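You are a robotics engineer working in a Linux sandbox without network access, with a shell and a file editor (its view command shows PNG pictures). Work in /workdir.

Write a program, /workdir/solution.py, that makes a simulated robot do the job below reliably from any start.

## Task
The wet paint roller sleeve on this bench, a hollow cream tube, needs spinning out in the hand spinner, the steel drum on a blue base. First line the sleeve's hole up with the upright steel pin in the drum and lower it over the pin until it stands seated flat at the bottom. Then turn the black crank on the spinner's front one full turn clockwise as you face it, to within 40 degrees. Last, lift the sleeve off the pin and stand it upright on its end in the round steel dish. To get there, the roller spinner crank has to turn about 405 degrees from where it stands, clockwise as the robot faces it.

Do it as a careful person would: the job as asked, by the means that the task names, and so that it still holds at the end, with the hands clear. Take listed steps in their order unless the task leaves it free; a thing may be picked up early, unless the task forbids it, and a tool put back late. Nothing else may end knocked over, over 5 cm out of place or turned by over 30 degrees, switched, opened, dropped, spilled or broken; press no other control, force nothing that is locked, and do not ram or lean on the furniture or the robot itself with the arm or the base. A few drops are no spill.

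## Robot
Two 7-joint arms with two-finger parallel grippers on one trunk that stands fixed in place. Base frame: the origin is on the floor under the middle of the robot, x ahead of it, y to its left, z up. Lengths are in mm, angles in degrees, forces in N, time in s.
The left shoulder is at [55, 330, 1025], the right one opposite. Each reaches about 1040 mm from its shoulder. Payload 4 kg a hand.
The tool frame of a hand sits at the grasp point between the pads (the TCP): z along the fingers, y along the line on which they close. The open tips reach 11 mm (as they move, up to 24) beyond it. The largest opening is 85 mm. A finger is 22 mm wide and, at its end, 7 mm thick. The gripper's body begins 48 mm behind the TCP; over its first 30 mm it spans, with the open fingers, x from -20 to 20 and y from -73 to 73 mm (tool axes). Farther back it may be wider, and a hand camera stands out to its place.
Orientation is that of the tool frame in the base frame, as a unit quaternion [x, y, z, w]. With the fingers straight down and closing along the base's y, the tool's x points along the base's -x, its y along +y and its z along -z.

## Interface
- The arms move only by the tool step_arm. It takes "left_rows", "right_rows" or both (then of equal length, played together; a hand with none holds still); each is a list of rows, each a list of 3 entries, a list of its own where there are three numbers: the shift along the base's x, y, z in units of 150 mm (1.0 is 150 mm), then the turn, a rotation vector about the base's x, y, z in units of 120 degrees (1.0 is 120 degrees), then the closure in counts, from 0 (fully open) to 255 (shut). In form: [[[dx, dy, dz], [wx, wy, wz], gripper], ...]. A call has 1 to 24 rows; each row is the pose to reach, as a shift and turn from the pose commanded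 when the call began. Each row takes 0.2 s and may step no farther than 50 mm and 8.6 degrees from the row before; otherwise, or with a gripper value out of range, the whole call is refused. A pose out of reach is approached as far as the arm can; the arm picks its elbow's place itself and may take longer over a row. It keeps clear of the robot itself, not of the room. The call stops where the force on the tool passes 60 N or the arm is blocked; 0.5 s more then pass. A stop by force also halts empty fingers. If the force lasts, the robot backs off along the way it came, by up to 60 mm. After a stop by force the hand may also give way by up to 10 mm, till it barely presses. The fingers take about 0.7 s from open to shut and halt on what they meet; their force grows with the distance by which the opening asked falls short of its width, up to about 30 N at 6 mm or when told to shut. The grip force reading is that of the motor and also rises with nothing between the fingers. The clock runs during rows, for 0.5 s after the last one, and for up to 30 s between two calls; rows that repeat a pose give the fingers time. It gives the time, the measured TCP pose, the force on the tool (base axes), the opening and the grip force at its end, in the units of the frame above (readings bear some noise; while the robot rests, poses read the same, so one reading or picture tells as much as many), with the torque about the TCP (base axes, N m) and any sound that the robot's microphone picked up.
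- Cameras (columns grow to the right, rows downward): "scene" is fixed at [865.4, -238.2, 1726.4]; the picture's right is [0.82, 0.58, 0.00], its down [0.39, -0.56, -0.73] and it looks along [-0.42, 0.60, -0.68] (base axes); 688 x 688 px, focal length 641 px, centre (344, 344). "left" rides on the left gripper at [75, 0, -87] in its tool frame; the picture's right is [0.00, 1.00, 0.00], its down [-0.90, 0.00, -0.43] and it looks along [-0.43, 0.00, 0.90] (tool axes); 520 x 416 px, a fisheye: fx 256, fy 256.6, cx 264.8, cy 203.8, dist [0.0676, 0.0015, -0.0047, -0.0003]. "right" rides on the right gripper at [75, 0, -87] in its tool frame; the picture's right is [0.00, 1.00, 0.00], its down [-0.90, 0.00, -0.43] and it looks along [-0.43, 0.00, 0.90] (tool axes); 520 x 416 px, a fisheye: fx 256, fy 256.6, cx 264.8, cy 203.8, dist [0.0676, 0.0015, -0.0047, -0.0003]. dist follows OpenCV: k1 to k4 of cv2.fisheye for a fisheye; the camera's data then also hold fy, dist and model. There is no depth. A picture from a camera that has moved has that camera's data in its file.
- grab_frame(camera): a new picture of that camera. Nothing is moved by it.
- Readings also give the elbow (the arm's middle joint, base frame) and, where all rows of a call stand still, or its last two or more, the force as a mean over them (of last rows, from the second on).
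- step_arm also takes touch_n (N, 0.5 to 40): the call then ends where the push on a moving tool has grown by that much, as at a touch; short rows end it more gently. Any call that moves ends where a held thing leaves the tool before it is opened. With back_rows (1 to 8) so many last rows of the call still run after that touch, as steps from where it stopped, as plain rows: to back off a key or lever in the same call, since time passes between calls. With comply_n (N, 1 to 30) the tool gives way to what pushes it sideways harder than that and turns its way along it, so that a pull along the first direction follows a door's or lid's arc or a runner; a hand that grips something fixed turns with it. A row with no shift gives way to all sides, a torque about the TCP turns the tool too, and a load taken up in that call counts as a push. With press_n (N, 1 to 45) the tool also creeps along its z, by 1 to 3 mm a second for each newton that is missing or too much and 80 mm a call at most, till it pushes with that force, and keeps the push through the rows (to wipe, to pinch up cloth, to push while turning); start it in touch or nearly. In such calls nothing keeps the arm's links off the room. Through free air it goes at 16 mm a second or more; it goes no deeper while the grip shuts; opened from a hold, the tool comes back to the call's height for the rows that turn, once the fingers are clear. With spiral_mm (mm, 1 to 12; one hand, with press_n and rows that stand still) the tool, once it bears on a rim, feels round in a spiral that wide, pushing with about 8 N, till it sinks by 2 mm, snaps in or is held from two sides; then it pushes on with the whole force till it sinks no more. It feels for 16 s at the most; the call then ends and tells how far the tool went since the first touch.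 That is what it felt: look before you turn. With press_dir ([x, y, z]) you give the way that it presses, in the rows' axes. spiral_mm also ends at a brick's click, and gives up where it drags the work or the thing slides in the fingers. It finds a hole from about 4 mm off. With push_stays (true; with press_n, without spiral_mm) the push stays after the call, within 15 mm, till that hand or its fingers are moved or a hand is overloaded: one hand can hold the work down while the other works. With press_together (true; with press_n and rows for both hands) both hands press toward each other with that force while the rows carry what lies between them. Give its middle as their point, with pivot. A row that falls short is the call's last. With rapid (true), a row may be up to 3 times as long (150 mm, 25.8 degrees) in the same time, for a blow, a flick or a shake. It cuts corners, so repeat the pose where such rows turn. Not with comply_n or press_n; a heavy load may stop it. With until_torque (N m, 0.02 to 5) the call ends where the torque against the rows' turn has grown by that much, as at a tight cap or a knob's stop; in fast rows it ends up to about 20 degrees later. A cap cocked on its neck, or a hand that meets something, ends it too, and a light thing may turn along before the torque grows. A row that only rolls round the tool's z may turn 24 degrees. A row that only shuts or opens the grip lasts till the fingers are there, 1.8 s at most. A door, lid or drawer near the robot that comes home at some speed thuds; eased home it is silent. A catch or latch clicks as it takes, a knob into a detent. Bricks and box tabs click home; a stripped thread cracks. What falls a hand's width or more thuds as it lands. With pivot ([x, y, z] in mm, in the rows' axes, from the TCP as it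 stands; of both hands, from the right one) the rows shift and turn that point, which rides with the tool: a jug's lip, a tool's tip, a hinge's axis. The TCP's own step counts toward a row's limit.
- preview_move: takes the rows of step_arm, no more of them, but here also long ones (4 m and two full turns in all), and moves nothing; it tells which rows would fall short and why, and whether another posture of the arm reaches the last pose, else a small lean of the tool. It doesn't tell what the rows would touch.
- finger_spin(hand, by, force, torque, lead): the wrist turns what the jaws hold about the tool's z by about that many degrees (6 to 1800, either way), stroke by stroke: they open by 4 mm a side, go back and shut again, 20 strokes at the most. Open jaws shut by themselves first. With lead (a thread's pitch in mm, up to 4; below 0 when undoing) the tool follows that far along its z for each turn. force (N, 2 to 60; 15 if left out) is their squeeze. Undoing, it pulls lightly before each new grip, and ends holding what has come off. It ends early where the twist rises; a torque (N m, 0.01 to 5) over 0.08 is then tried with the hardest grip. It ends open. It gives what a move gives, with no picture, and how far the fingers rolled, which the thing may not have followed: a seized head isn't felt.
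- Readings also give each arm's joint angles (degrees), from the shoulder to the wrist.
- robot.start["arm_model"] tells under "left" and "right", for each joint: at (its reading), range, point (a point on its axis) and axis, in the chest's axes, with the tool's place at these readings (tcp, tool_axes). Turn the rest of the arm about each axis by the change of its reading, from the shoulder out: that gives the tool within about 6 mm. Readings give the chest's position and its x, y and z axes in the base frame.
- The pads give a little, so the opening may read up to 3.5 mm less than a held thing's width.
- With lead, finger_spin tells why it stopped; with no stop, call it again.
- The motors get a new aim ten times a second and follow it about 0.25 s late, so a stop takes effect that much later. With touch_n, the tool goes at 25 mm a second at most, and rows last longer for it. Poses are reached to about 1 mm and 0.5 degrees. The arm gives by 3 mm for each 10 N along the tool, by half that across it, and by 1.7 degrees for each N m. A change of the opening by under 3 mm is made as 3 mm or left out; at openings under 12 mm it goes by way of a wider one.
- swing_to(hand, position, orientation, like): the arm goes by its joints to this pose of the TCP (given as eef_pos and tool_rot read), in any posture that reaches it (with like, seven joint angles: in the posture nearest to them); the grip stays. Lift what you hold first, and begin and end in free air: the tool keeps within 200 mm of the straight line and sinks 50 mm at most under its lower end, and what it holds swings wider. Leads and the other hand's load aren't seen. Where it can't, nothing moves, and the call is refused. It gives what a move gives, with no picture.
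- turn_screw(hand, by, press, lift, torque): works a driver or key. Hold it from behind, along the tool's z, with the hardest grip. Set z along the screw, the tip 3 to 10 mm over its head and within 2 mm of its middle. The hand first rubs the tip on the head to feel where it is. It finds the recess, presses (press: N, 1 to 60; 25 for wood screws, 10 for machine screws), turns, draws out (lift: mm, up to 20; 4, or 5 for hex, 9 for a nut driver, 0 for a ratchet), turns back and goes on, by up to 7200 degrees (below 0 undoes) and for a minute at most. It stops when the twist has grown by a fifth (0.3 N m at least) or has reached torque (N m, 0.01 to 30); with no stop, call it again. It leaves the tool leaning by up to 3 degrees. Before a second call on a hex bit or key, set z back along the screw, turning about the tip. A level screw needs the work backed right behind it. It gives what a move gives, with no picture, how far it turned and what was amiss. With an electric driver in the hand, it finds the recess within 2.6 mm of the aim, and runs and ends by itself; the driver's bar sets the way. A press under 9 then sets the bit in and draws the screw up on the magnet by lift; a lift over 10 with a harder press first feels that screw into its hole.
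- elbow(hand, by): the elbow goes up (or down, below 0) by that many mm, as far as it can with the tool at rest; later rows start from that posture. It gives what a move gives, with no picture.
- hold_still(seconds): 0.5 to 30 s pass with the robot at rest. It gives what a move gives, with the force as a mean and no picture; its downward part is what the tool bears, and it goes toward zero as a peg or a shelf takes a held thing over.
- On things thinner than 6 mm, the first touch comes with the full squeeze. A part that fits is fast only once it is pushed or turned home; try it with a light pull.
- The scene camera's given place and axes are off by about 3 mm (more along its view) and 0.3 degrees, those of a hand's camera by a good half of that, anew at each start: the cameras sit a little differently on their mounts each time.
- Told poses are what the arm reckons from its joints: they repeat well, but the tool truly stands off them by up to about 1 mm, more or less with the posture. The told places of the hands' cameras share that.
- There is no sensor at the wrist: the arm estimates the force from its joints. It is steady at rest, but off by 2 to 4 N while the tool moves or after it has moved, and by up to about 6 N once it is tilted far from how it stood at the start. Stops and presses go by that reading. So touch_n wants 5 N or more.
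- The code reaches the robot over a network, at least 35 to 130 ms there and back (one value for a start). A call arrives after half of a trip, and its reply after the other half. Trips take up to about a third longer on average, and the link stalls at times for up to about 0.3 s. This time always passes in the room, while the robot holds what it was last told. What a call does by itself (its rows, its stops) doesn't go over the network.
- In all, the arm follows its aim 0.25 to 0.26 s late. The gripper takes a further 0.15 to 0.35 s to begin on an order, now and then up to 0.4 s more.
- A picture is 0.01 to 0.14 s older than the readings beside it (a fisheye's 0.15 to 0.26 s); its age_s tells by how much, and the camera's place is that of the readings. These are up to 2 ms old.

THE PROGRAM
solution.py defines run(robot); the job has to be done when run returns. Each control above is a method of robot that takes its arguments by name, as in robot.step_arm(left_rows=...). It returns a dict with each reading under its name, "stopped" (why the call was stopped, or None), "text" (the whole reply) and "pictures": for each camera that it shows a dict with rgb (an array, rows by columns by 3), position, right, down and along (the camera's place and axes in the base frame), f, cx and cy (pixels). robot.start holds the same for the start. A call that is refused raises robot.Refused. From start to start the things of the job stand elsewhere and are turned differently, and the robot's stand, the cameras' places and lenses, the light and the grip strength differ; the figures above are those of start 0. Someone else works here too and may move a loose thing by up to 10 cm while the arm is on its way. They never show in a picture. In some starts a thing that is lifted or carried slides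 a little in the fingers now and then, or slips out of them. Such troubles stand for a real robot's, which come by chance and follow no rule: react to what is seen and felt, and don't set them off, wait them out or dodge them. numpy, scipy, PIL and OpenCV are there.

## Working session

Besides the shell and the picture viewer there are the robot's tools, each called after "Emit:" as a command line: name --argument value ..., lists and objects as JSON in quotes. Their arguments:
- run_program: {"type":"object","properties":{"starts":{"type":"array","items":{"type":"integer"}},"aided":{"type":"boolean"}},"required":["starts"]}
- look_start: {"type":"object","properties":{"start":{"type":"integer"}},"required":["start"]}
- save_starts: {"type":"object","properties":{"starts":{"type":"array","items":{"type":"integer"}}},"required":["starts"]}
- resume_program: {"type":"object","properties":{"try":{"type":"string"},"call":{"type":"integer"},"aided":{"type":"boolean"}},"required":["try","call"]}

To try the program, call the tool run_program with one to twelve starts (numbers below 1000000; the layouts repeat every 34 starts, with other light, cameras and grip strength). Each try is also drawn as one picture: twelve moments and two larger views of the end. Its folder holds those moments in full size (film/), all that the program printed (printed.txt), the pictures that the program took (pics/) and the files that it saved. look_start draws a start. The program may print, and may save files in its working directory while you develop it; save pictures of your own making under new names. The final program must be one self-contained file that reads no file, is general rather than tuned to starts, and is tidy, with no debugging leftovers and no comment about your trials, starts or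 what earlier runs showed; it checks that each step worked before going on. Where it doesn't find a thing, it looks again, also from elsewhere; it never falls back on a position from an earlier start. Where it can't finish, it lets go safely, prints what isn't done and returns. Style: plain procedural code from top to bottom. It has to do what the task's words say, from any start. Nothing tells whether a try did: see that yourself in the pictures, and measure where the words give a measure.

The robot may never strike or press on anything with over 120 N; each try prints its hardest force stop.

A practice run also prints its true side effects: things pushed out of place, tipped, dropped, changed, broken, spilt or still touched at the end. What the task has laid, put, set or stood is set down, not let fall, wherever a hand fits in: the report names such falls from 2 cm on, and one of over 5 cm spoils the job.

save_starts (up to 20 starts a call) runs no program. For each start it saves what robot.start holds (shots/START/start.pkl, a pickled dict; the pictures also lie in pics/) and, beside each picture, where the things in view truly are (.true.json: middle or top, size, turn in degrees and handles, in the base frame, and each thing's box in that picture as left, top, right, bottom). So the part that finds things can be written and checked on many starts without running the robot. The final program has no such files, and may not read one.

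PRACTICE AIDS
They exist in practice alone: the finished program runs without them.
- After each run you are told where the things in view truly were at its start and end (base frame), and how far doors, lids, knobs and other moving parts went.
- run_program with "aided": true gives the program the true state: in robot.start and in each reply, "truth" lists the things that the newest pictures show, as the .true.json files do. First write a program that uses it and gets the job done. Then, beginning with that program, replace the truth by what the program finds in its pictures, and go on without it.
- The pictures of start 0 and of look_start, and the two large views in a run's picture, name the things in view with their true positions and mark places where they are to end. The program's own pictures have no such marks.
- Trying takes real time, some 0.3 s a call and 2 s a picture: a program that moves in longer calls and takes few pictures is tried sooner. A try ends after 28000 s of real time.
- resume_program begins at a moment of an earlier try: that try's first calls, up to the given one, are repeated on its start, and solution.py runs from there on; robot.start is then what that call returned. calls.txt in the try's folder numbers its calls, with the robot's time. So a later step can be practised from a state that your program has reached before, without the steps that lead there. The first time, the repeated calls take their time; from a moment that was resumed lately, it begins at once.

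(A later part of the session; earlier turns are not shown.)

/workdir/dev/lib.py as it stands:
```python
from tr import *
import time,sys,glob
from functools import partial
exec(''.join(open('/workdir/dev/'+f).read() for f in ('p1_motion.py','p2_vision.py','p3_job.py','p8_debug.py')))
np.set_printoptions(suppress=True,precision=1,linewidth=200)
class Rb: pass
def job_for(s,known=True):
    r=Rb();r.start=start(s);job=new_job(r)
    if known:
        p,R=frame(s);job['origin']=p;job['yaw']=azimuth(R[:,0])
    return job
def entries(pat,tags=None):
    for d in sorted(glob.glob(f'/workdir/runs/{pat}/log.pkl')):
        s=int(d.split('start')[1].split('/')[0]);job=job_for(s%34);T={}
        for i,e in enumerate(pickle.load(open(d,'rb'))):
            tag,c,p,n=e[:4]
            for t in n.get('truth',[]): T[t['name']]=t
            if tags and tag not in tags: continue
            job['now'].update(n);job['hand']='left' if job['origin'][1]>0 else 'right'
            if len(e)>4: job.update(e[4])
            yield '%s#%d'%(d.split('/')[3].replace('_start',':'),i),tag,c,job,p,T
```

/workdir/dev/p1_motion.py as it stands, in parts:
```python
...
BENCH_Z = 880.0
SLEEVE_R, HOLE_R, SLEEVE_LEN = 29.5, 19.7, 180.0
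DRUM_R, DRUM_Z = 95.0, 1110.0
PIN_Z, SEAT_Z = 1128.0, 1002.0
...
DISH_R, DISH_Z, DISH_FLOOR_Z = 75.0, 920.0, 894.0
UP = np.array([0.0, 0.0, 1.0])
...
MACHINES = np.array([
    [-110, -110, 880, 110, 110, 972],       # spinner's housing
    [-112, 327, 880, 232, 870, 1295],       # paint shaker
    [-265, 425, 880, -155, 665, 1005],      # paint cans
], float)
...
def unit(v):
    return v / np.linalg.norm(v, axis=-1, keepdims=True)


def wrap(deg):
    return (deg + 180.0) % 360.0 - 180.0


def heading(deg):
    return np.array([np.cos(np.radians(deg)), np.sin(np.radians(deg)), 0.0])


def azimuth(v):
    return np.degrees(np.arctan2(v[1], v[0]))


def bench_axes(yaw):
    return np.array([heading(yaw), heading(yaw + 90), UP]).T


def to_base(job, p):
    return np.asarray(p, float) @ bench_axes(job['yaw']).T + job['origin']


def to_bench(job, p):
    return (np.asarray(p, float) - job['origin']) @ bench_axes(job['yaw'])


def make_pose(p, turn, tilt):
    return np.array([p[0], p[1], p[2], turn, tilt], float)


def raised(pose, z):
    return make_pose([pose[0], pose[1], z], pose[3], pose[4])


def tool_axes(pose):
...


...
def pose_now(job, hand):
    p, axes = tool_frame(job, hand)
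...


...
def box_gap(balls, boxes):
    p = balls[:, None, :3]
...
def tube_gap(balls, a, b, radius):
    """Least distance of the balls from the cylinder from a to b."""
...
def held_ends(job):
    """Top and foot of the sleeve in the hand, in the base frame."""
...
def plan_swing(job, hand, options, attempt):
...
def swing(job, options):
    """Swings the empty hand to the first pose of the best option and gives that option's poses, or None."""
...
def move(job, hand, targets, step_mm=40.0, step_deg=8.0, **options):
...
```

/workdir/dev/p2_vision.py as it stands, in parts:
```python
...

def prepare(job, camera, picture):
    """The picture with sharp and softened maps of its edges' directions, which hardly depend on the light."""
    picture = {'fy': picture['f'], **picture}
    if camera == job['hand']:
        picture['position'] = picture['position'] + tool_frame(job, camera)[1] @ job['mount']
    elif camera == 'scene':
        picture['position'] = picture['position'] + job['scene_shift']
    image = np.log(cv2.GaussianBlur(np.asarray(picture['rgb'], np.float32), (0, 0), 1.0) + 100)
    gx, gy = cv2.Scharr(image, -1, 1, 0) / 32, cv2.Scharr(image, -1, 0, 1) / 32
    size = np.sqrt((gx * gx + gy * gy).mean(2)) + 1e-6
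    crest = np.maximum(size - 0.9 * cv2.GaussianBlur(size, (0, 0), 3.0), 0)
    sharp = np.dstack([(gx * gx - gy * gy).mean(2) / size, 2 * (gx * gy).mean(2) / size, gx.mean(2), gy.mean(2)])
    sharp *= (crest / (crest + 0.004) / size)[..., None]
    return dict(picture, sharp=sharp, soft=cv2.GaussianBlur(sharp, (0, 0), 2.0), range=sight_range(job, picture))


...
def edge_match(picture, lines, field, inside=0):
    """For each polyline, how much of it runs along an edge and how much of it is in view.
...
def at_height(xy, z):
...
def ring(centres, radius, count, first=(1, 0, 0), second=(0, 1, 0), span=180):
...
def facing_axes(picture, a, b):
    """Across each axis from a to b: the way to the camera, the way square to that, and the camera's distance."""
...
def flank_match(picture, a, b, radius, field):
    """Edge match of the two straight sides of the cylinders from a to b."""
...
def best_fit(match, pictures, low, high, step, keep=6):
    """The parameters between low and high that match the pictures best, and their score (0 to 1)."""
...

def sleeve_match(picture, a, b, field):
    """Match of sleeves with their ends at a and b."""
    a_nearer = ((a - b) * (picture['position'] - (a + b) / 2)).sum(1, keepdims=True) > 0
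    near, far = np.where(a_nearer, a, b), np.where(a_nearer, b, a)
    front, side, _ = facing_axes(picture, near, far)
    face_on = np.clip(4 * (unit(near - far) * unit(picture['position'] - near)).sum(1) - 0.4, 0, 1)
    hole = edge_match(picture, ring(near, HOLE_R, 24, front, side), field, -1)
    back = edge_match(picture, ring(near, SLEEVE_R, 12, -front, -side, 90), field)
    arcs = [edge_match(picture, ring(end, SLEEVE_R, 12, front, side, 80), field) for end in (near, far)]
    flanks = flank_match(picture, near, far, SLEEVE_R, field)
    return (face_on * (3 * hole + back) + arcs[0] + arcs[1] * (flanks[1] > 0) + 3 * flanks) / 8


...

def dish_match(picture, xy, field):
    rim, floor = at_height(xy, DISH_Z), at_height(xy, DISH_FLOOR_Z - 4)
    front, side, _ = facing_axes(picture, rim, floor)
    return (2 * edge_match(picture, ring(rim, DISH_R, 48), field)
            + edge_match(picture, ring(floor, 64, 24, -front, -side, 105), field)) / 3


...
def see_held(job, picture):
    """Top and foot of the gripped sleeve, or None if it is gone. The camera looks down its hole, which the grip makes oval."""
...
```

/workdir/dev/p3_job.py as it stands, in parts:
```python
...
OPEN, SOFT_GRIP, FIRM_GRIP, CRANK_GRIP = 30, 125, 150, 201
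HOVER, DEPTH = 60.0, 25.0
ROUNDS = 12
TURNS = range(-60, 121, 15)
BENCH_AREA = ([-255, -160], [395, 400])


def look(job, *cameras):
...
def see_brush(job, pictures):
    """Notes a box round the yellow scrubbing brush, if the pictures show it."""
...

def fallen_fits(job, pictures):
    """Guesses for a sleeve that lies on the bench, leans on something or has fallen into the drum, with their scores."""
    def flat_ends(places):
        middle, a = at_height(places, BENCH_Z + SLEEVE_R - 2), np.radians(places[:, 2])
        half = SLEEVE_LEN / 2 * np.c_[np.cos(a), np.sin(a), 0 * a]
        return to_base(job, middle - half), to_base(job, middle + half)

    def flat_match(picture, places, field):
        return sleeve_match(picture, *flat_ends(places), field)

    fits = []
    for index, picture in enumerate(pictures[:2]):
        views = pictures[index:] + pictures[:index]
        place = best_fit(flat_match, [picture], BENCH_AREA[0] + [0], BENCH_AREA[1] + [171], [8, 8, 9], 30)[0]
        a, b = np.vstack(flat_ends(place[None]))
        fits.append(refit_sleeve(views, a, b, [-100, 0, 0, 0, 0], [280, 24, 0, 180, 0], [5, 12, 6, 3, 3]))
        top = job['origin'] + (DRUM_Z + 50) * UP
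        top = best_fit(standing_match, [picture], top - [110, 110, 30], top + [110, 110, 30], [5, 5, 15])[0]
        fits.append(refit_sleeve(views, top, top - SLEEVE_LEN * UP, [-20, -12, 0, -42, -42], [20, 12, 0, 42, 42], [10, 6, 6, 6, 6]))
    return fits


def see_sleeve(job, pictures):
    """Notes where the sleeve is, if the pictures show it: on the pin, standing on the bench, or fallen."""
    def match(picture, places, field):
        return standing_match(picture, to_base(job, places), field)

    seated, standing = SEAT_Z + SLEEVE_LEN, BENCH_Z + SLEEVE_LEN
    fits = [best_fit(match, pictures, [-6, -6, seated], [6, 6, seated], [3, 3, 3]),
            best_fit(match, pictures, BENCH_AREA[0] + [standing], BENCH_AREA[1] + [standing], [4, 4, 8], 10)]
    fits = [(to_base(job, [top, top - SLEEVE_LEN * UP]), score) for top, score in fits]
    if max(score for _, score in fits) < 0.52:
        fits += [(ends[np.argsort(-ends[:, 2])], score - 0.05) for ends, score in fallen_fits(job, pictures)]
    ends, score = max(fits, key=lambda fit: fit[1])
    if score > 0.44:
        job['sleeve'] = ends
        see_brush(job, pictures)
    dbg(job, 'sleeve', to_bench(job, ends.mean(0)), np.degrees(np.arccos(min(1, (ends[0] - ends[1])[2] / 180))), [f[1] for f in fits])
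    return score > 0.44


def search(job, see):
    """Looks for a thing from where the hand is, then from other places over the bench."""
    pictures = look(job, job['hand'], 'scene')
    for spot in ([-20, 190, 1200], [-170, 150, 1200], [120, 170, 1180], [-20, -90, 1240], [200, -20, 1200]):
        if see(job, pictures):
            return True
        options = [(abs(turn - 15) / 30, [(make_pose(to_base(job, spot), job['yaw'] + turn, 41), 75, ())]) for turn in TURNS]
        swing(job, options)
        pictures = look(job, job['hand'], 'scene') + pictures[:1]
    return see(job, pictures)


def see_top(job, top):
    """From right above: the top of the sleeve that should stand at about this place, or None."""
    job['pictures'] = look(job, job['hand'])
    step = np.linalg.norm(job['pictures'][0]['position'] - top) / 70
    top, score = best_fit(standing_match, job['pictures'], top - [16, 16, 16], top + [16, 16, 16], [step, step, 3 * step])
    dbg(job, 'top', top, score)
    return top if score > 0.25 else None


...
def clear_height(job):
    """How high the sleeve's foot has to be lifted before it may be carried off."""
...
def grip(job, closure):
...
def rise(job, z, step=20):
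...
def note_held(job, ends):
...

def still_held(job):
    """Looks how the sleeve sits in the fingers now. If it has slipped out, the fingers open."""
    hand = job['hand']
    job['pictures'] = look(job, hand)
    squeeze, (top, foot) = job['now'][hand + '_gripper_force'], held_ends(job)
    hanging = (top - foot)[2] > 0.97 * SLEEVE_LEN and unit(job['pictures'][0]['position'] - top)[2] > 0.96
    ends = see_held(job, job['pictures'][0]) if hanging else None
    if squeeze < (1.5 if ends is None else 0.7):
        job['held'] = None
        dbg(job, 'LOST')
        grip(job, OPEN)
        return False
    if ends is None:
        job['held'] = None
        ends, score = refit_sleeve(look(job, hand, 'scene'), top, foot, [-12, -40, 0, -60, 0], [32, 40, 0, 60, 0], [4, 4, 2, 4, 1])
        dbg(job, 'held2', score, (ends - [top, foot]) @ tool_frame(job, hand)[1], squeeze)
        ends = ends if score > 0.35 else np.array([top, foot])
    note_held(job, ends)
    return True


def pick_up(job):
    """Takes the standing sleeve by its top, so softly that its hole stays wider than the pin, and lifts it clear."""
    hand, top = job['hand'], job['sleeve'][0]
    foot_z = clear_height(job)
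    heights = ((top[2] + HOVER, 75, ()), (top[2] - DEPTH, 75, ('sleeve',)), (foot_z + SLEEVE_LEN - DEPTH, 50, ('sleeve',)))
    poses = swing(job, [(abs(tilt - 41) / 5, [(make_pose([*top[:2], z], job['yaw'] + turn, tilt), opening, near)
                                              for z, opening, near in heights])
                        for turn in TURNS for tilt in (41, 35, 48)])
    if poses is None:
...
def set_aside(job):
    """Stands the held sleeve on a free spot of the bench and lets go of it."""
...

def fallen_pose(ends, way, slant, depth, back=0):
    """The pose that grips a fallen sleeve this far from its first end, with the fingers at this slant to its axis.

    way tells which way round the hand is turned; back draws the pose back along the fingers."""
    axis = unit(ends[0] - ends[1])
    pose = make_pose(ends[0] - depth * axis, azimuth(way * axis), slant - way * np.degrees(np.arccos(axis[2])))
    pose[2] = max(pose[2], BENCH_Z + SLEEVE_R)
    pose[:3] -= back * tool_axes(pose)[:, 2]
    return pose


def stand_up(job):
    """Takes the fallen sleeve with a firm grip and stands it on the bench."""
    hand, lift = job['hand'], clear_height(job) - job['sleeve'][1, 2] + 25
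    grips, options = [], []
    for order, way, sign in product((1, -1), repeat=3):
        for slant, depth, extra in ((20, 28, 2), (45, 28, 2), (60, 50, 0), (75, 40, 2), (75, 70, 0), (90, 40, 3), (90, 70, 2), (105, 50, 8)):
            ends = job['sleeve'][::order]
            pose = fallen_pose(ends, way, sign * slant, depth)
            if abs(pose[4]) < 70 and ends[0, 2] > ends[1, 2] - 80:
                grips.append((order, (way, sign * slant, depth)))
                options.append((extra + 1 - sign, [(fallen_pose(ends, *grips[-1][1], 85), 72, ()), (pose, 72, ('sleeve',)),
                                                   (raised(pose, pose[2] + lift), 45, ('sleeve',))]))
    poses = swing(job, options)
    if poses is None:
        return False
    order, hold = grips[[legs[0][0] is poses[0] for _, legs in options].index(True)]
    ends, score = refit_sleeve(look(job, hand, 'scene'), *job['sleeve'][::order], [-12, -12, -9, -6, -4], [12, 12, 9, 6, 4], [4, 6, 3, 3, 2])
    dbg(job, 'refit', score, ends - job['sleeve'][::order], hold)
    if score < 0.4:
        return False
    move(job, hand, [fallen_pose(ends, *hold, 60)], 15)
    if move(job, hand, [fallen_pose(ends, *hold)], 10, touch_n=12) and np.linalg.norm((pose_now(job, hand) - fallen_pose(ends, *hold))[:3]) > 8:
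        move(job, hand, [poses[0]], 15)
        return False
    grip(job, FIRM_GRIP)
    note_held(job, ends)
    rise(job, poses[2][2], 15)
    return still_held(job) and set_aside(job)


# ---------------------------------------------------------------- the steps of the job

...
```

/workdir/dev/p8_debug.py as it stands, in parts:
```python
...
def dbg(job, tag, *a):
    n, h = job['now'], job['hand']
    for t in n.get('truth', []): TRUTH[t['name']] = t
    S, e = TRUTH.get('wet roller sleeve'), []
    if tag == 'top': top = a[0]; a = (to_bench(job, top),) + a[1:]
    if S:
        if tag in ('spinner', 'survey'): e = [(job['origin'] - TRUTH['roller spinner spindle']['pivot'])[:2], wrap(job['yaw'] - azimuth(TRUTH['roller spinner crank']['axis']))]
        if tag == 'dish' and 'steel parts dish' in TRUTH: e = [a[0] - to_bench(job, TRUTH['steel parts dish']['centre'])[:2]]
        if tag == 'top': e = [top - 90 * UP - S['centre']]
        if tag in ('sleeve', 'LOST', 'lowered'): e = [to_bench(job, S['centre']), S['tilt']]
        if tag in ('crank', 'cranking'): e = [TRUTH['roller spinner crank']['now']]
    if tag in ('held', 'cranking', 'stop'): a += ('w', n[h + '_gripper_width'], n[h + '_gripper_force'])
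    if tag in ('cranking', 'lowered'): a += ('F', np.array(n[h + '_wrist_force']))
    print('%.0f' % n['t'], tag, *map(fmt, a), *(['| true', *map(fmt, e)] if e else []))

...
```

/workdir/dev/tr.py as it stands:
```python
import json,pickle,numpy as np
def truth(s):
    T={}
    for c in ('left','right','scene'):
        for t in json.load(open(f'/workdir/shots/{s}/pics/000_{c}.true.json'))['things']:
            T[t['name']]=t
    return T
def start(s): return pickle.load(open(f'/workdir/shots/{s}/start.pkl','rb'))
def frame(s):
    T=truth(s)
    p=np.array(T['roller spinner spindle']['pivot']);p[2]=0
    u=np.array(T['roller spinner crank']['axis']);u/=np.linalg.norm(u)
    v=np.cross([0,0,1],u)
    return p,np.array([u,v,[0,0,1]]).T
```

```bash
cd /workdir && for s in 10 9 12 15; do echo == $s; sed -n '/DROP/,$p' runs/014_start$s/out.txt | grep -v -E " (top|brush|held) " | awk '{k=$2; c[k]++} !(k=="sleeve"&&c[k]>4&&s!=12) && !(/swing None/&&c[k]>2&&s!=12)' s=$s | head -50; done
```

```text
== 10
37 DROP 5 16 [121.1 198.3 1148.4]
38 LOST | true [225.4 291.9 907.0] 90
41 sleeve [225.9 290.0 906.6] 88.8 (0.04 0.34 0.53 0.18 0.53 0.23) | true [225.4 291.9 907.0] 90
41 swing None
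50 sleeve [225.8 289.8 906.9] 89.1 (0.06 0.34 0.54 0.17 0.54 0.24) | true [225.4 291.9 907.0] 90
50 swing None
59 sleeve [225.8 289.8 906.9] 88.9 (0.07 0.34 0.53 0.17 0.54 0.23) | true [225.4 291.9 907.0] 90
67 sleeve [225.8 289.8 906.9] 89.0 (0.10 0.34 0.54 0.16 0.54 0.22) | true [225.4 291.9 907.0] 90
Not done: seating the sleeve on the pin, turning the crank, standing the sleeve in the dish.
== 9
42 DROP 9 18 [-49.3 57.3 1159.6]
43 LOST | true [-89.0 241.1 907.0] 90
46 sleeve [-102.0 399.0 984.2] 0.00 (0.08 0.34 0.30 0.17 0.26 0.22) | true [-88.0 241.1 907.0] 90
46 swing ((1.1 75 75 1) 15.0 41.0)
58 sleeve [-102.0 399.0 984.2] 0.00 (0.08 0.34 0.28 0.12 0.25 0.17) | true [-88.0 241.1 907.0] 90
58 swing ((0.80 117 75 1) 15.0 41.0)
70 sleeve [218.2 354.1 975.2] 0.00 (0.08 0.34 0.33 0.18 0.26 0.15) | true [-88.0 241.1 907.0] 90
70 swing ((1.0 95 79 1) 15.0 41.0)
85 sleeve [68.1 -100.0 1017.7] 33.8 (0.06 0.25 0.28 0.19 0.28 0.29) | true [-88.0 241.1 907.0] 90
85 swing ((0.80 114 77 1) 15.0 41.0)
Not done: seating the sleeve on the pin, turning the crank, standing the sleeve in the dish.
== 12
39 DROP 1 14 [115.7 159.0 1065.6]
40 LOST | true [116.2 160.6 970.0] 0
43 sleeve [116.1 160.5 970.5] 0.00 (0.03 0.76) | true [116.2 160.6 970.0] 0
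43 swing ((5.3 15 40 1) -15.0 41.0)
60 DROP 5 14 [99.5 138.4 1148.5]
61 LOST | true [232.9 130.4 925.0] 78
64 sleeve [233.4 131.6 920.9] 78.3 (0.05 0.32 0.55 0.17 0.56 0.22) | true [232.9 130.4 925.0] 78
64 swing ((5.9 19 34 1) -17.5 26.7)
75 refit 0.57 [0.1 -2.1 3.3 -0.1 -2.1 4.0] (-1 -75 70)
85 held2 0.28 [11.3 0.5 45.1 12.6 1.2 40.2] 13.9
85 carry None
85 swing ((17.2 28 13 2) -165.0 -74.6)
100 held2 0.37 [-10.8 -1.7 -3.9 -11.5 3.3 -1.6] 14.4
104 stop row 3 (left hand): the force on the tool changed  w 38.5 14.3
104 lowered 893.6 F [1.0 -0.4 4.5] | true [20.7 223.4 970.0] 179
106 stop row 2 (left hand): the force on the tool changed  w 38.5 13.7
106 lowered 893.6 F [1.6 -0.5 5.5] | true [20.0 222.7 970.0] 179
106 stop row 2 (left hand): the force on the tool changed  w 38.5 14.0
106 lowered 893.6 F [0.1 -0.8 4.8] | true [20.0 222.7 970.0] 179
110 swing ((7.2 31 17 2) 45.0 41.0)
136 DROP 1 19 [17.8 221.7 1089.4]
137 LOST | true [139.4 242.0 907.0] 90
140 sleeve [139.5 241.7 906.9] 89.5 (0.05 0.42 0.54 0.15 0.54 0.24) | true [139.4 242.0 907.0] 90
140 swing ((8.5 12 33 2) 10.3 30.5)
155 refit 0.66 [0.1 -0.1 0.9 0.7 -0.5 -0.2] (-1 -60 50)
166 held2 0.29 [3.2 -0.4 -9.3 7.1 4.5 -16.5] 14.6
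166 carry ((13.2 6 76) -180.0 -59.9)
179 held2 0.33 [0.6 2.1 -5.0 -7.2 4.5 7.3] 14.9
184 stop row 4 (left hand): the force on the tool changed  w 38.5 14.4
184 lowered 884.8 F [0.2 0.9 3.5] | true [92.8 226.4 971.0] 3
187 swing ((3.7 45 31 2) 30.0 41.0)
212 DROP 7 16 [65.3 150.2 1147.4]
214 LOST | true [201.8 153.0 907.0] 90
216 sleeve [201.5 152.8 905.6] 89.2 (0.03 0.37 0.55 0.16 0.55 0.24) | true [201.8 153.0 907.0] 90
216 swing ((12.0 12 29 2) -13.8 14.2)
233 refit 0.62 [-0.3 0.6 0.5 0.4 -0.6 1.2] (-1 -75 70)
244 held2 0.26 [7.1 -0.6 -10.5 10.1 6.3 -24.8] 14.0
244 carry ((6.8 16 298) -165.0 -75.1)
258 held2 0.37 [-5.1 2.1 -1.4 -5.1 3.5 -1.4] 14.1
262 stop row 4 (left hand): the force on the tool changed  w 38.5 14.6
262 lowered 886.2 F [-0.6 -1.2 5.3] | true [90.7 221.4 970.0] 179
266 swing ((34.7 44 8 2) 30.0 41.0)
CRASH Traceback (most recent call last):
  File "solution.py", line 1222, in run
    try: _run(robot)
         ~~~~^^^^^^^
  File "solution.py", line 1184, in run
    if not step(job):
           ~~~~^^^^^
  File "solution.py", line 1083, in put_on_pin
== 15
45 DROP 6 14 [67.6 115.6 1148.1]
46 LOST | true [81.3 135.9 974.0] 20
48 sleeve [77.4 106.2 970.6] 0.00 (0.10 0.50 0.26 0.18 0.32 0.27) | true [81.3 135.9 974.0] 20
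48 swing None
58 sleeve [77.0 106.2 970.0] 0.00 (0.13 0.50 0.24 0.19 0.32 0.28) | true [81.3 135.9 974.0] 20
58 swing None
67 sleeve [77.2 105.9 970.7] 0.00 (0.13 0.50 0.25 0.18 0.30 0.27) | true [81.3 135.9 974.0] 20
77 sleeve [77.1 106.0 971.0] 0.00 (0.11 0.50 0.25 0.20 0.33 0.28) | true [81.3 135.9 974.0] 20
Not done: seating the sleeve on the pin, turning the crank, standing the sleeve in the dish.
```

```bash
cd /workdir/dev && python3 show.py 14:10 '#7' '#8' 14:9 '#7' '#9' '#11' '#12' 14:15 '#7' '#8' 14:12 '#18'; cat ../runs/011_start7/printed.txt | tail -5 | cut -c1-400
```

```text
Not done: seating the sleeve on the pin, turning the crank, standing the sleeve in the dish. lost 1
```

View /workdir/dev/v.jpg

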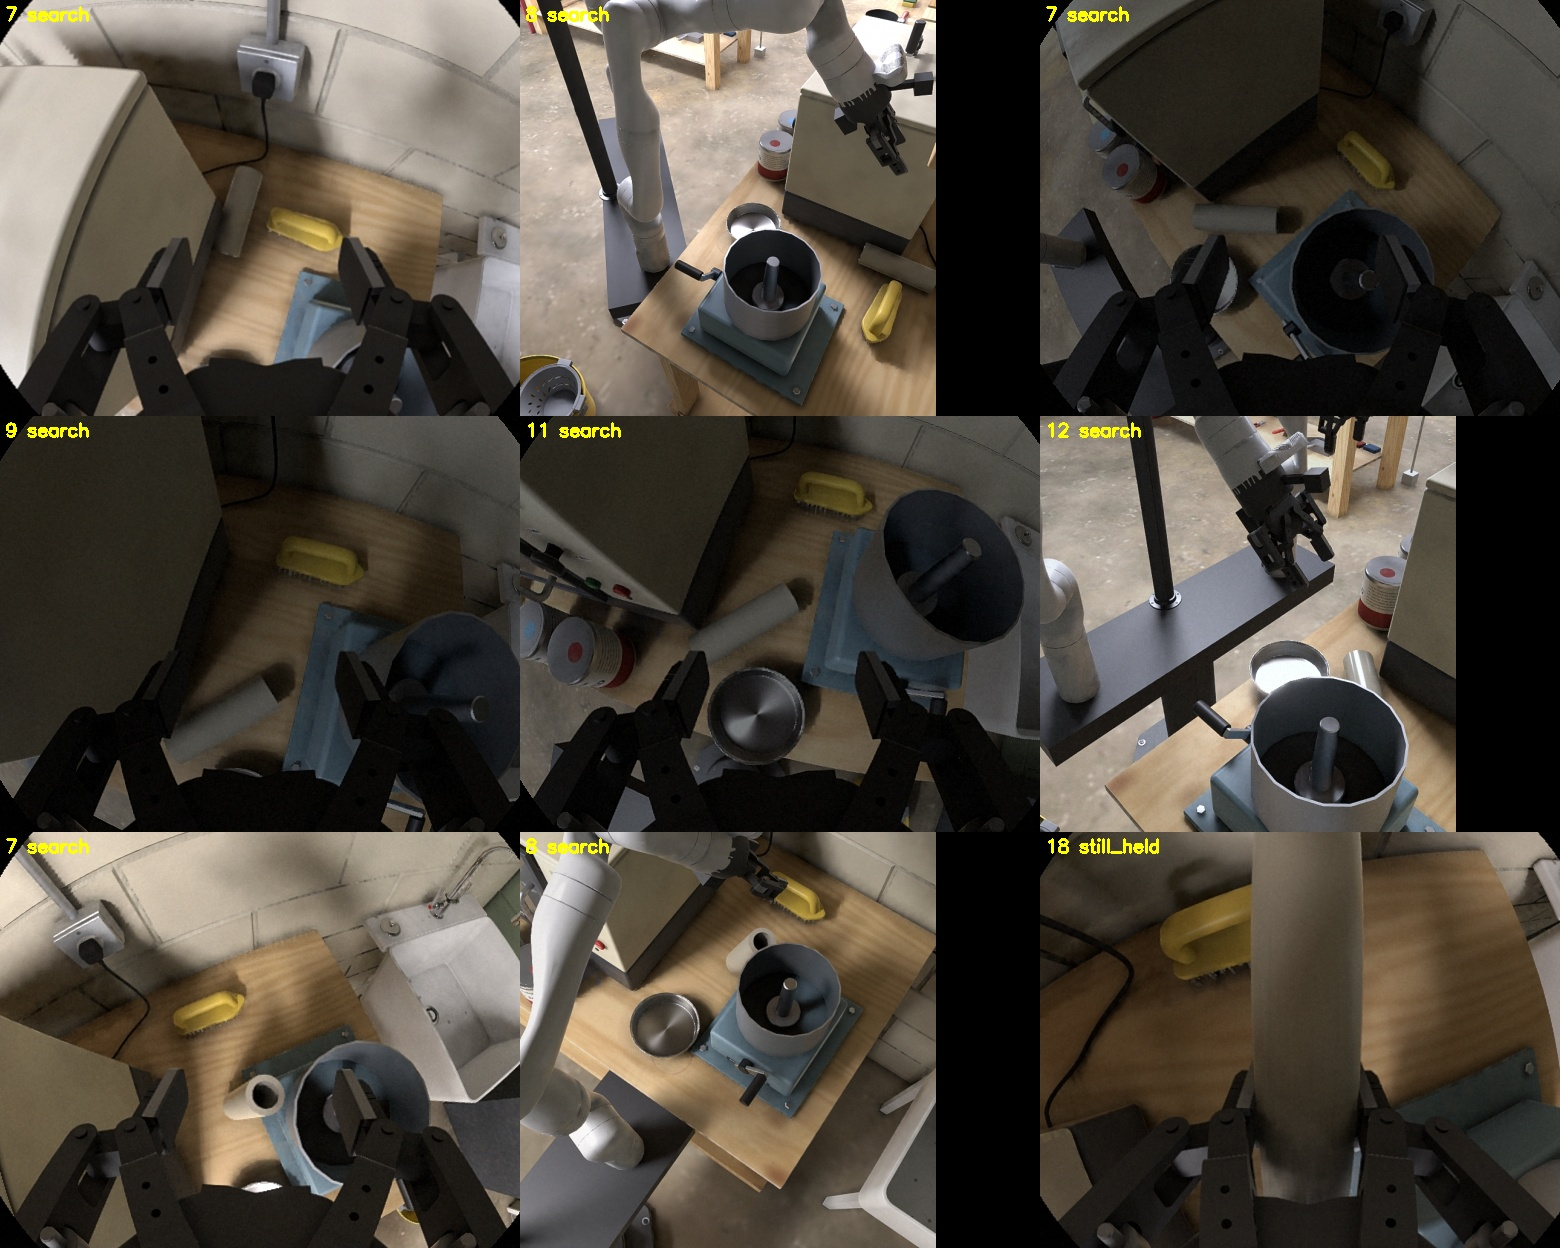

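```bash
cd /workdir/dev && python3 - <<'E'
s=open('p2_vision.py').read()
s=s.replace("""    image = np.log(cv2.GaussianBlur(np.asarray(picture['rgb'], np.float32), (0, 0), 1.0) + 100)
""","""    image = cv2.GaussianBlur(np.asarray(picture['rgb'], np.float32), (0, 0), 1.0)
    image = np.log(image + min(100, KK[0] * image.mean()))
    image += KK[1] * (image - image.mean(2, keepdims=True))
""")
s=s.replace("def prepare(","KK = [1.1, 0]\ndef prepare(")
open('p2_vision.py','w').write(s)
E
cat > t_kk.py <<'E'
from lib import *
# score of the true fallen pose / standing pose under several preprocessings
cases=[('014_start9',[7,9,11,12]),('014_start10',[7,8]),('014_start15',[7,8]),('011_start7',[7,9,10])]
for pat,idx in cases:
    for name,tag,c,job,p,T in entries(pat):
        if int(name.split('#')[1]) not in idx: continue
        S=T['wet roller sleeve'];cen=np.array(S['centre']);out=[]
        for k in ([9,0],[1.1,0],[0.6,0],[1.1,1],[1.1,2],[0.6,1]):
            KK[:]=k;P=prepare(job,c,p)
            def m(picture,q,field):
                a=np.radians(q[:,3]);t=np.radians(S['tilt']);h=90*np.c_[np.cos(a)*np.sin(t),np.sin(a)*np.sin(t),0*a+np.cos(t)]
                return sleeve_match(picture,q[:,:3]-h,q[:,:3]+h,field)
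            q,sc=best_fit(m,[P],[*cen,0],[*cen,357],[2,2,2,3])
            def m2(picture,q,field):
                a=np.radians(q[:,2]);h=90*np.c_[np.cos(a),np.sin(a),0*a];cc=to_base(job,at_height(q,907))
                return sleeve_match(picture,cc-h,cc+h,field)*(np.linalg.norm(cc-cen,axis=1)>130)
            q,f=best_fit(m2,[P],BENCH_AREA[0]+[0],BENCH_AREA[1]+[171],[12,12,12],20)
            out.append('%.2f/%.2f'%(sc,f))
        print(name,c,int(p['rgb'].mean()),*out,flush=True)
E
python3 t_kk.py
```

```text
014:9#7 right 38 0.30/0.33 0.34/0.35 0.36/0.36 0.45/0.40 0.51/0.42 0.46/0.41
014:9#9 right 32 0.27/0.32 0.31/0.35 0.34/0.36 0.40/0.40 0.46/0.42 0.42/0.41
014:9#11 right 39 0.31/0.28 0.35/0.30 0.37/0.31 0.46/0.41 0.52/0.43 0.48/0.42
014:9#12 scene 110 0.29/0.29 0.29/0.29 0.30/0.30 0.32/0.29 0.34/0.29 0.33/0.30
014:10#7 right 106 0.49/0.39 0.49/0.39 0.50/0.40 0.49/0.43 0.48/0.45 0.50/0.44
014:10#8 scene 115 0.52/0.33 0.52/0.33 0.53/0.35 0.52/0.33 0.53/0.32 0.54/0.34
014:15#7 left 93 0.59/0.33 0.59/0.33 0.59/0.35 0.59/0.35 0.60/0.37 0.60/0.36
014:15#8 scene 93 0.58/0.34 0.58/0.34 0.59/0.35 0.59/0.34 0.60/0.35 0.60/0.35
011:7#7 right 90 0.36/0.35 0.36/0.35 0.38/0.36 0.39/0.41 0.45/0.43 0.42/0.42
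011:7#9 right 84 0.55/0.37 0.55/0.37 0.58/0.38 0.62/0.41 0.64/0.42 0.64/0.41
011:7#10 scene 94 0.52/0.50 0.52/0.50 0.54/0.51 0.58/0.50 0.61/0.50 0.60/0.50
```

```bash
cd /workdir/dev && cat > t_reg.py <<'E'
from lib import *
import lib
from collections import defaultdict
from multiprocessing import Pool
OUT=[]
lib.dbg=lambda job,tag,*a: OUT.append((tag,a))
def one(k):
    KK[:]=k;R=defaultdict(list)
    for name,tag,c,job,p,T in entries('011*'):
        if job['origin'] is None: continue
        P=prepare(job,c,p);S=T['wet roller sleeve'];pin=np.array(T['roller spinner spindle']['pivot'])
        if tag=='survey' and c!='scene':
            xy,sc=best_fit(drum_match,[P],pin[:2]-30,pin[:2]+30,[3,3]);R['drum'].append((sc,np.linalg.norm(xy-pin[:2])))
            xy,sc=best_fit(pin_match,[P],xy-3,xy+3,[1.5,1.5]);R['pin'].append((sc,np.linalg.norm(xy-pin[:2])))
        if tag=='see_top':
            top=np.array(S['centre'])+90*UP;step=np.linalg.norm(P['position']-top)/70
            t,sc=best_fit(standing_match,[P],top-16,top+16,[step,step,3*step]);R['top'].append((sc,np.linalg.norm(t-top)))
        if tag=='see_crank' and c!='scene':
            a0=T['roller spinner crank']['now'];a,sc=best_fit(partial(crank_match,job),[P],[a0-180],[a0+180],[2]);R['crank'].append((sc,abs(a[0]-a0)))
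            a,sc=best_fit(partial(crank_match,job),[P],[a0+40],[a0+320],[2]);R['crankF'].append((sc,0))
        if tag=='still_held':
            OUT.clear();e=see_held(job,P);sc=OUT[0][1][1]
            if job['now'][c+'_gripper_force']>1: R['held'].append((sc,np.linalg.norm(e.mean(0)-S['centre']) if e is not None else 99));R['far'].append((OUT[0][1][3],0))
            else: R['heldF'].append((sc,0))
        if tag in('put_in_dish','see_crank') :
            d=np.array(T['steel parts dish']['centre'])[:2]
            xy,sc=best_fit(dish_match,[P],d-5,d+5,[5,5]);R['dish'].append((sc,np.linalg.norm(xy-d)))
            m=lambda picture,q,field: dish_match(picture,to_base(job,at_height(q,0)),field)*(np.linalg.norm(to_base(job,at_height(q,0))[:,:2]-d,axis=1)>50)
            R['dishF'].append((best_fit(m,[P],*BENCH_AREA,[7,7],10)[1],0))
    return str(k)+'\n'+'\n'.join('  %-7s n=%3d score min %.2f p10 %.2f med %.2f max %.2f | err med %.1f p90 %.1f max %.1f'%(n,len(v),*np.percentile(np.array(v)[:,0],[0,10,50,100]),*np.percentile(np.array(v)[:,1],[50,90,100])) for n,v in sorted(R.items()))
with Pool(2) as p: print('\n'.join(p.map(one,eval(sys.argv[1]))))
E
time python3 t_reg.py "[[9,0],[0.9,1.5]]"
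```

```text
[9, 0]
  crank   n= 24 score min 0.25 p10 0.37 med 0.52 max 0.64 | err med 3.8 p90 12.9 max 16.5
  crankF  n= 24 score min 0.07 p10 0.08 med 0.19 max 0.29 | err med 0.0 p90 0.0 max 0.0
  dish    n= 81 score min 0.04 p10 0.38 med 0.50 max 0.61 | err med 2.6 p90 4.4 max 18.8
  dishF   n= 81 score min 0.16 p10 0.19 med 0.24 max 0.30 | err med 0.0 p90 0.0 max 0.0
  drum    n= 24 score min 0.35 p10 0.38 med 0.44 max 0.48 | err med 1.5 p90 3.0 max 4.3
  far     n= 67 score min 0.53 p10 0.69 med 0.74 max 0.78 | err med 0.0 p90 0.0 max 0.0
  held    n= 67 score min 0.43 p10 0.54 med 0.61 max 0.66 | err med 1.4 p90 2.1 max 5.1
  heldF   n=  4 score min 0.14 p10 0.14 med 0.16 max 0.23 | err med 0.0 p90 0.0 max 0.0
  pin     n= 24 score min 0.43 p10 0.46 med 0.51 max 0.61 | err med 1.6 p90 3.0 max 3.9
  top     n= 74 score min 0.48 p10 0.55 med 0.62 max 0.68 | err med 1.0 p90 2.0 max 2.9
[0.9, 1.5]
  crank   n= 24 score min 0.27 p10 0.38 med 0.51 max 0.66 | err med 3.8 p90 13.5 max 16.8
  crankF  n= 24 score min 0.08 p10 0.10 med 0.20 max 0.29 | err med 0.0 p90 0.0 max 0.0
  dish    n= 81 score min 0.04 p10 0.40 med 0.54 max 0.63 | err med 2.6 p90 4.3 max 18.8
  dishF   n= 81 score min 0.18 p10 0.21 med 0.24 max 0.30 | err med 0.0 p90 0.0 max 0.0
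  drum    n= 24 score min 0.37 p10 0.41 med 0.47 max 0.52 | err med 1.6 p90 3.1 max 4.3
  far     n= 67 score min 0.53 p10 0.68 med 0.75 max 0.78 | err med 0.0 p90 0.0 max 0.0
  held    n= 67 score min 0.44 p10 0.56 med 0.63 max 0.69 | err med 1.3 p90 2.0 max 5.0
  heldF   n=  4 score min 0.15 p10 0.15 med 0.18 max 0.23 | err med 0.0 p90 0.0 max 0.0
  pin     n= 24 score min 0.44 p10 0.47 med 0.51 max 0.62 | err med 1.6 p90 3.0 max 3.9
  top     n= 74 score min 0.53 p10 0.57 med 0.63 max 0.68 | err med 1.0 p90 1.9 max 2.9
real	0m38.838s
user	1m14.433s
sys	0m1.085s
```

```bash
cd /workdir/dev && python3 - <<'E'
s=open('p2_vision.py').read()
s=s.replace("KK = [1.1, 0]\n","").replace("KK[0]","0.9").replace("KK[1]","1.5")
a=s.index('def sleeve_match');b=s.index('def dish_match')
s=s[:a]+'''def has_room(job, a, b):
    """Whether sleeves with their ends at a and b would be above the bench and outside the machines."""
    points = to_bench(job, np.linspace(a, b, 3))[:, :, None]
    inside = ((points > MACHINES[:, :3] - 3) & (points < MACHINES[:, 3:] + 3)).all(3).any((0, 2))
    lowest = np.minimum(a[:, 2], b[:, 2]) - SLEEVE_R * np.linalg.norm((a - b)[:, :2], axis=1) / SLEEVE_LEN
    return (lowest > BENCH_Z - 20) & ~inside


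def sleeve_match(job, picture, a, b, field):
    """Match of sleeves with their ends at a and b."""
    a_nearer = ((a - b) * (picture['position'] - (a + b) / 2)).sum(1, keepdims=True) > 0
    near, far = np.where(a_nearer, a, b), np.where(a_nearer, b, a)
    front, side, _ = facing_axes(picture, near, far)
    face_on = np.clip(4 * (unit(near - far) * unit(picture['position'] - near)).sum(1) - 0.4, 0, 1)
    hole = edge_match(picture, ring(near, HOLE_R, 24, front, side), field, -1)
    back = edge_match(picture, ring(near, SLEEVE_R, 12, -front, -side, 90), field)
    arcs = [edge_match(picture, ring(end, SLEEVE_R, 12, front, side, 80), field) for end in (near, far)]
    flanks = flank_match(picture, near, far, SLEEVE_R, field)
    return has_room(job, a, b) * (face_on * (3 * hole + back) + arcs[0] + arcs[1] * (flanks[1] > 0) + 3 * flanks) / 8


def standing_match(job, picture, tops, field):
    return sleeve_match(job, picture, tops, tops - SLEEVE_LEN * UP, field)


def refit_sleeve(job, pictures, a, b, low, high, step):
    """The ends of the sleeve that matches best near the one from a to b, and its score.

    Varied are a's shift along the axis, toward the first camera and across, then the axis' lean in these two ways."""
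    axes = np.vstack([unit(b - a), *facing_axes(pictures[0], a[None], b[None])[:2]])

    def ends(changes):
        first, (lean, across) = a + changes[:, :3] @ axes, np.radians(changes[:, 3:].T)
        return first, first + SLEEVE_LEN * unit(np.c_[np.cos(lean), np.sin(lean), np.tan(across)]) @ axes

    def match(picture, changes, field):
        return sleeve_match(job, picture, *ends(changes), field)

    changes, score = best_fit(match, pictures, low, high, step, 10)
    return np.vstack(ends(changes[None])), score


'''+s[b:]
s=s.replace("(points < MACHINES[:, 3:] + 3)","(points < MACHINES[:, 3:] + [3, 3, -10])")
open('p2_vision.py','w').write(s)

s=open('p3_job.py').read()
a=s.index('def fallen_fits');b=s.index('def search')
s=s[:a]+'''def fallen_fits(job, pictures):
    """Guesses for a sleeve that lies on the bench, rests on something or has fallen into the drum, with their scores."""
    def flat_ends(places):
        middle, a = at_height(places, BENCH_Z + SLEEVE_R - 2), np.radians(places[:, 2])
        half = SLEEVE_LEN / 2 * np.c_[np.cos(a), np.sin(a), 0 * a]
        return to_base(job, middle - half), to_base(job, middle + half)

    def flat_match(picture, places, field):
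        return sleeve_match(job, picture, *flat_ends(places), field)

    fits = []
    for index, picture in enumerate(pictures[:2]):
        views = pictures[index:] + pictures[:index]
        place = best_fit(flat_match, [picture], BENCH_AREA[0] + [0], BENCH_AREA[1] + [171], [8, 8, 9], 30)[0]
        a, b = np.vstack(flat_ends(place[None]))
        fits.append(refit_sleeve(job, views, a, b, [-100, 0, 0, 0, 0], [280, 24, 0, 180, 0], [5, 12, 6, 3, 3]))
        top = job['origin'] + (DRUM_Z + 50) * UP
        top = best_fit(partial(standing_match, job), [picture], top - [110, 110, 15], top + [110, 110, 30], [5, 5, 15])[0]
        fits.append(leaning_fit(job, views, top))
    return fits


def leaning_fit(job, pictures, top):
    return refit_sleeve(job, pictures, top, top - SLEEVE_LEN * UP, [-20, -6, 0, -42, -42], [20, 6, 0, 42, 42], [10, 6, 6, 6, 6])


def see_sleeve(job, pictures):
    """Notes where the sleeve is, if the pictures show it: on the pin, standing on the bench, or fallen."""
    def match(picture, places, field):
        return standing_match(job, picture, to_base(job, places), field)

    seated, standing = SEAT_Z + SLEEVE_LEN, BENCH_Z + SLEEVE_LEN
    fits = [best_fit(match, pictures, [-6, -6, seated], [6, 6, seated], [3, 3, 3]),
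            best_fit(match, pictures, BENCH_AREA[0] + [standing], BENCH_AREA[1] + [standing], [4, 4, 8], 10)]
    fits = [(to_base(job, [top, top - SLEEVE_LEN * UP]), score) for top, score in fits]
    others = [leaning_fit(job, pictures, fits[1][0][0])]
    if max(score for _, score in fits) < 0.55:
        others += fallen_fits(job, pictures)
    fits += [(ends[np.argsort(-ends[:, 2])], score - 0.04) for ends, score in others]
    ends, score = max(fits, key=lambda fit: fit[1])
    if score > 0.46:
        job['sleeve'] = ends
        see_brush(job, pictures)
    dbg(job, 'sleeve', to_bench(job, ends.mean(0)), np.degrees(np.arccos(min(1, (ends[0] - ends[1])[2] / 180))), [f[1] for f in fits])
    return score > 0.46


'''+s[b:]
s=s.replace("best_fit(standing_match, job['pictures']","best_fit(partial(standing_match, job), job['pictures']")
s=s.replace("return top if score > 0.25 else None","return top if score > 0.33 else None")

a=s.index('def still_held');b=s.index('def pick_up')
s=s[:a]+'''def still_held(job):
    """Checks that the sleeve is in the fingers, and looks how it sits there now. If it has slipped out, they open."""
    hand = job['hand']
    job['pictures'] = look(job, hand)
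    squeeze, (top, foot) = job['now'][hand + '_gripper_force'], held_ends(job)
    hanging = (top - foot)[2] > 0.97 * SLEEVE_LEN and unit(job['pictures'][0]['position'] - top)[2] > 0.96
    ends = see_held(job, job['pictures'][0]) if hanging else None
    if squeeze < (1.5 if ends is None else 0.7):
        job['held'] = None
        dbg(job, 'LOST')
        grip(job, OPEN)
    elif ends is not None:
        note_held(job, ends)
    else:
        dbg(job, 'blind', to_bench(job, (top + foot) / 2), np.degrees(np.arccos(min(1, (top - foot)[2] / 180))))
    return job['held'] is not None


'''+s[b:]

a=s.index('def fallen_pose');b=s.index('# ---------------------------------------------------------------- the steps')
s=s[:a]+'''def roll_out(job):
    """Rolls the lying sleeve away from what it rests against, with a stroke of the fingertips."""
    hand, (a, b) = job['hand'], job['sleeve']
    options = []
    for way in azimuth(a - b) + np.array([-90, 90]):
        rolled = np.c_[to_bench(job, np.linspace(a, b, 5) + 50 * heading(way)), [SLEEVE_R] * 5]
        gaps = [60, box_gap(rolled, np.vstack([MACHINES, job['brush']])),
                (rolled[:, :2] - BENCH_AREA[0]).min(), BENCH_AREA[1][0] - rolled[:, 0].max()]
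        if job['dish'] is not None:
            gaps.append(tube_gap(rolled, *to_bench(job, [job['dish'], job['dish'] + DISH_Z * UP]), DISH_R))
        for share, behind, (turn, tilt) in product((0.5, 0.2, 0.8), (24, 12, 0), ((0, -30), (0, -12), (180, 10), (180, 45))):
            touch = make_pose(a + share * (b - a) - behind * heading(way) + np.sqrt(27 ** 2 - behind ** 2) * UP, way + turn, tilt)
            touch[:3] -= tool_axes(touch) @ [-11 * np.sign(tilt), 0, 20]
            end = touch + np.r_[(behind + 30) * heading(way), 0, 0]
            options.append(((60 - min(gaps)) / 4 + (24 - behind) / 3 + 10 * abs(share - 0.5),
                            [(raised(touch, touch[2] + 60), 35, ()), (touch, 35, ('sleeve',)), (end, 35, ('sleeve',))]))
    grip(job, FIRM_GRIP)
    poses = swing(job, options)
    if poses:
        move(job, hand, [raised(poses[1], poses[1][2] - 6)], 10, touch_n=6)
        dbg(job, 'rolling', pose_now(job, hand) - poses[1], poses[2] - poses[1], np.array(job['now'][hand + '_wrist_force']))
        move(job, hand, [raised(poses[2], pose_now(job, hand)[2] - 1)], 10, touch_n=18)
        rise(job, poses[0][2] + 60)
    grip(job, OPEN)


def fallen_pose(ends, turn, slant, depth, back=0):
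    """The pose that grips a fallen sleeve this far from its first end, with the fingers at this slant to its axis."""
    axis = unit(ends[0] - ends[1])
    turn = azimuth(axis) + turn
    pose = make_pose(ends[0] - depth * axis, turn, slant - np.degrees(np.arctan2(axis @ heading(turn), axis[2])))
    pose[2] = max(pose[2], BENCH_Z + SLEEVE_R)
    pose[:3] -= back * tool_axes(pose)[:, 2]
    return pose


def stand_up(job):
    """Takes the fallen sleeve with a firm grip and stands it on the bench."""
    hand, lift = job['hand'], clear_height(job) - job['sleeve'][1, 2] + 25
    options = []
    for ends, turn, sign in product((job['sleeve'], job['sleeve'][::-1]), range(0, 360, 12), (1, -1)):
        axis = unit(ends[0] - ends[1])
        turn = azimuth(axis) + turn
        lean, skew = np.degrees(np.arctan2(axis @ heading(turn), axis[2])), abs(axis @ heading(turn + 90))
        for slant, depth, extra in FALLEN_GRIPS:
            pose = make_pose(ends[0] - depth * axis + 2 * UP, turn, sign * slant - lean)
            if abs(pose[4]) < 70 and axis[2] > -0.45 and skew < 0.22:
                before = make_pose(pose[:3] - 85 * tool_axes(pose)[:, 2], *pose[3:])
                options.append((extra + 1 - sign + 25 * skew, [(before, 72, ()), (pose, 72, ('sleeve',)),
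                                                               (raised(pose, pose[2] + lift), 45, ('sleeve',))]))
    poses = swing(job, options)
    if poses is None:
        roll_out(job)
        return False
    before, pose, lifted = poses
    ends = job['sleeve'][np.argsort(np.linalg.norm(job['sleeve'] - pose[:3], axis=1))]
    seen, score = refit_sleeve(job, look(job, hand, 'scene'), *ends, [-12, -12, -9, -6, -4], [12, 12, 9, 6, 4], [4, 6, 3, 3, 2])
    share = np.linalg.norm(ends[0] - pose[:3]) / SLEEVE_LEN
    dbg(job, 'refit', score, seen - ends, share * 180)
    if score < 0.42:
        return False
    shift = np.r_[[1 - share, share] @ (seen - ends), 0, 0]
    shift[2] = max(shift[2], BENCH_Z + SLEEVE_R - pose[2])
    move(job, hand, [(before + pose) / 2 + shift, pose + shift], 10, touch_n=12)
    if np.linalg.norm((pose + shift - pose_now(job, hand))[:3]) > 8:
        move(job, hand, [before], 15)
        return False
    grip(job, FIRM_GRIP)
    note_held(job, seen)
    job['held'][:, 1] = 0
    rise(job, lifted[2], 15)
    return still_held(job) and set_aside(job)


'''+s[b:]
a=s.index('def fallen_pose');b=s.index('def stand_up')
s=s[:a]+s[b:]
s=s.replace("ROUNDS = 12\n","""ROUNDS = 12
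# Grips on a fallen sleeve: the fingers' slant to its axis, their distance from its end, and how unwelcome that is.
FALLEN_GRIPS = ((20, 28, 2), (45, 28, 2), (60, 50, 0), (75, 40, 2), (75, 70, 0), (90, 40, 3), (90, 70, 2), (105, 50, 8))
""")
open('p3_job.py','w').write(s)
s=open('p8_debug.py').read()
s=s.replace("('sleeve', 'LOST', 'lowered')","('sleeve', 'LOST', 'lowered', 'blind')")
open('p8_debug.py','w').write(s)
E
cat > t_fall.py <<'E'
from lib import *
import lib
def sw(job,options):
    t=time.time();p=plan_swing(job,job['hand'],options,0);print('   plan',len(options),p and (job['dbg'],to_bench(job,p[1][1][:3]),wrap(p[1][0][3]-job['yaw']),p[1][0][4],(p[1][2]-p[1][1])[:3]@bench_axes(job['yaw'])),round(time.time()-t,1));
    if p: raise StopIteration
lib.swing=sw;lib.grip=lambda *a:0
for pat in sys.argv[1:]:
  P=[]
  for name,tag,c,job,p,T in entries(pat,('search',)):
    job['now']['truth']=list(T.values())
    P.append(prepare(job,c,p))
    if c=='scene':
        t=time.time();ok=see_sleeve(job,P);print(pat,time.time()-t);P=[]
        if ok:
            try: stand_up(job)
            except StopIteration: pass
            break
E
python3 t_fall.py 014_start9 014_start10 014_start15 011_start7
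```

```text
46 brush [185.0 70.0 880.0 255.0 225.0 960.0]
46 sleeve [-86.7 242.1 902.7] 85.9 (0.08 0.26 0.29 0.49 0.18 0.49 0.18) | true [-88.0 241.1 907.0] 90
014_start9 8.16581392288208
   plan 90 ((np.float64(16.9), 8, 19, 2), array([-101.4,  255.6,  906.1]), np.float64(-42.630105404785525), np.float64(-4.1355127509600464), array([  0.,   0., 105.])) 2.5
41 brush [205.0 60.0 880.0 250.0 220.0 960.0]
41 sleeve [225.9 289.7 907.1] 88.7 (0.04 0.19 0.24 0.55 0.20 0.55 0.17) | true [225.4 291.9 907.0] 90
014_start10 8.581445693969727
   plan 90 None 0.6
   plan 72 ((np.float64(34.9), 15, 20, 2), array([225.9, 289.2, 956.9]), np.float64(-89.41829105162199), np.float64(-30.0), array([  0.3, -30. ,   0. ])) 1.6
48 sleeve [-62.5 -157.9 909.1] 80.8 (0.10 0.31 0.28 0.34 0.22 0.37 0.28) | true [81.3 135.9 974.0] 20
014_start15 8.815997123718262
58 sleeve [-61.6 -158.0 902.9] 81.5 (0.12 0.31 0.28 0.35 0.22 0.38 0.29) | true [81.3 135.9 974.0] 20
014_start15 8.2759530544281
67 sleeve [-61.9 -158.0 902.6] 81.9 (0.12 0.30 0.27 0.34 0.16 0.38 0.28) | true [81.3 135.9 974.0] 20
014_start15 8.524031639099121
77 sleeve [118.8 -38.9 889.7] 90.0 (0.10 0.31 0.28 0.35 0.20 0.34 0.28) | true [81.3 135.9 974.0] 20
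014_start15 8.609921216964722
86 sleeve [119.1 -38.7 889.8] 90.0 (0.12 0.30 0.28 0.34 0.19 0.34 0.28) | true [81.3 135.9 974.0] 20
014_start15 8.694774627685547
96 sleeve [118.9 -38.8 889.6] 90.0 (0.09 0.30 0.28 0.35 0.19 0.33 0.28) | true [81.3 135.9 974.0] 20
014_start15 8.82624363899231
106 sleeve [-61.3 -158.1 902.1] 82.1 (0.11 0.30 0.31 0.35 0.19 0.37 0.29) | true [81.3 135.9 974.0] 20
014_start15 9.007598638534546
116 sleeve [119.4 -38.6 889.7] 90.0 (0.10 0.30 0.27 0.34 0.19 0.32 0.28) | true [81.3 135.9 974.0] 20
014_start15 8.94680643081665
125 sleeve [-61.9 -158.2 900.4] 83.1 (0.10 0.31 0.28 0.34 0.19 0.38 0.29) | true [81.3 135.9 974.0] 20
014_start15 8.726750612258911
134 sleeve [119.0 -38.8 889.6] 90.0 (0.13 0.31 0.28 0.34 0.18 0.33 0.28) | true [81.3 135.9 974.0] 20
014_start15 8.735357999801636
144 sleeve [119.3 -38.5 890.2] 89.6 (0.11 0.31 0.28 0.34 0.19 0.31 0.27) | true [81.3 135.9 974.0] 20
014_start15 8.801411151885986
48 brush [360.0 70.0 880.0 415.0 225.0 960.0]
48 sleeve [292.4 49.4 905.6] 89.8 (0.08 0.23 0.32 0.57 0.28 0.57 0.23) | true [290.0 49.8 907.0] 90
011_start7 8.857011079788208
   plan 90 ((np.float64(7.1), 10, 46, 1), array([274. ,  57.3, 907.5]), np.float64(-23.252867427157526), np.float64(15.192622989147665), array([  0.,   0., 105.])) 1.0
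```

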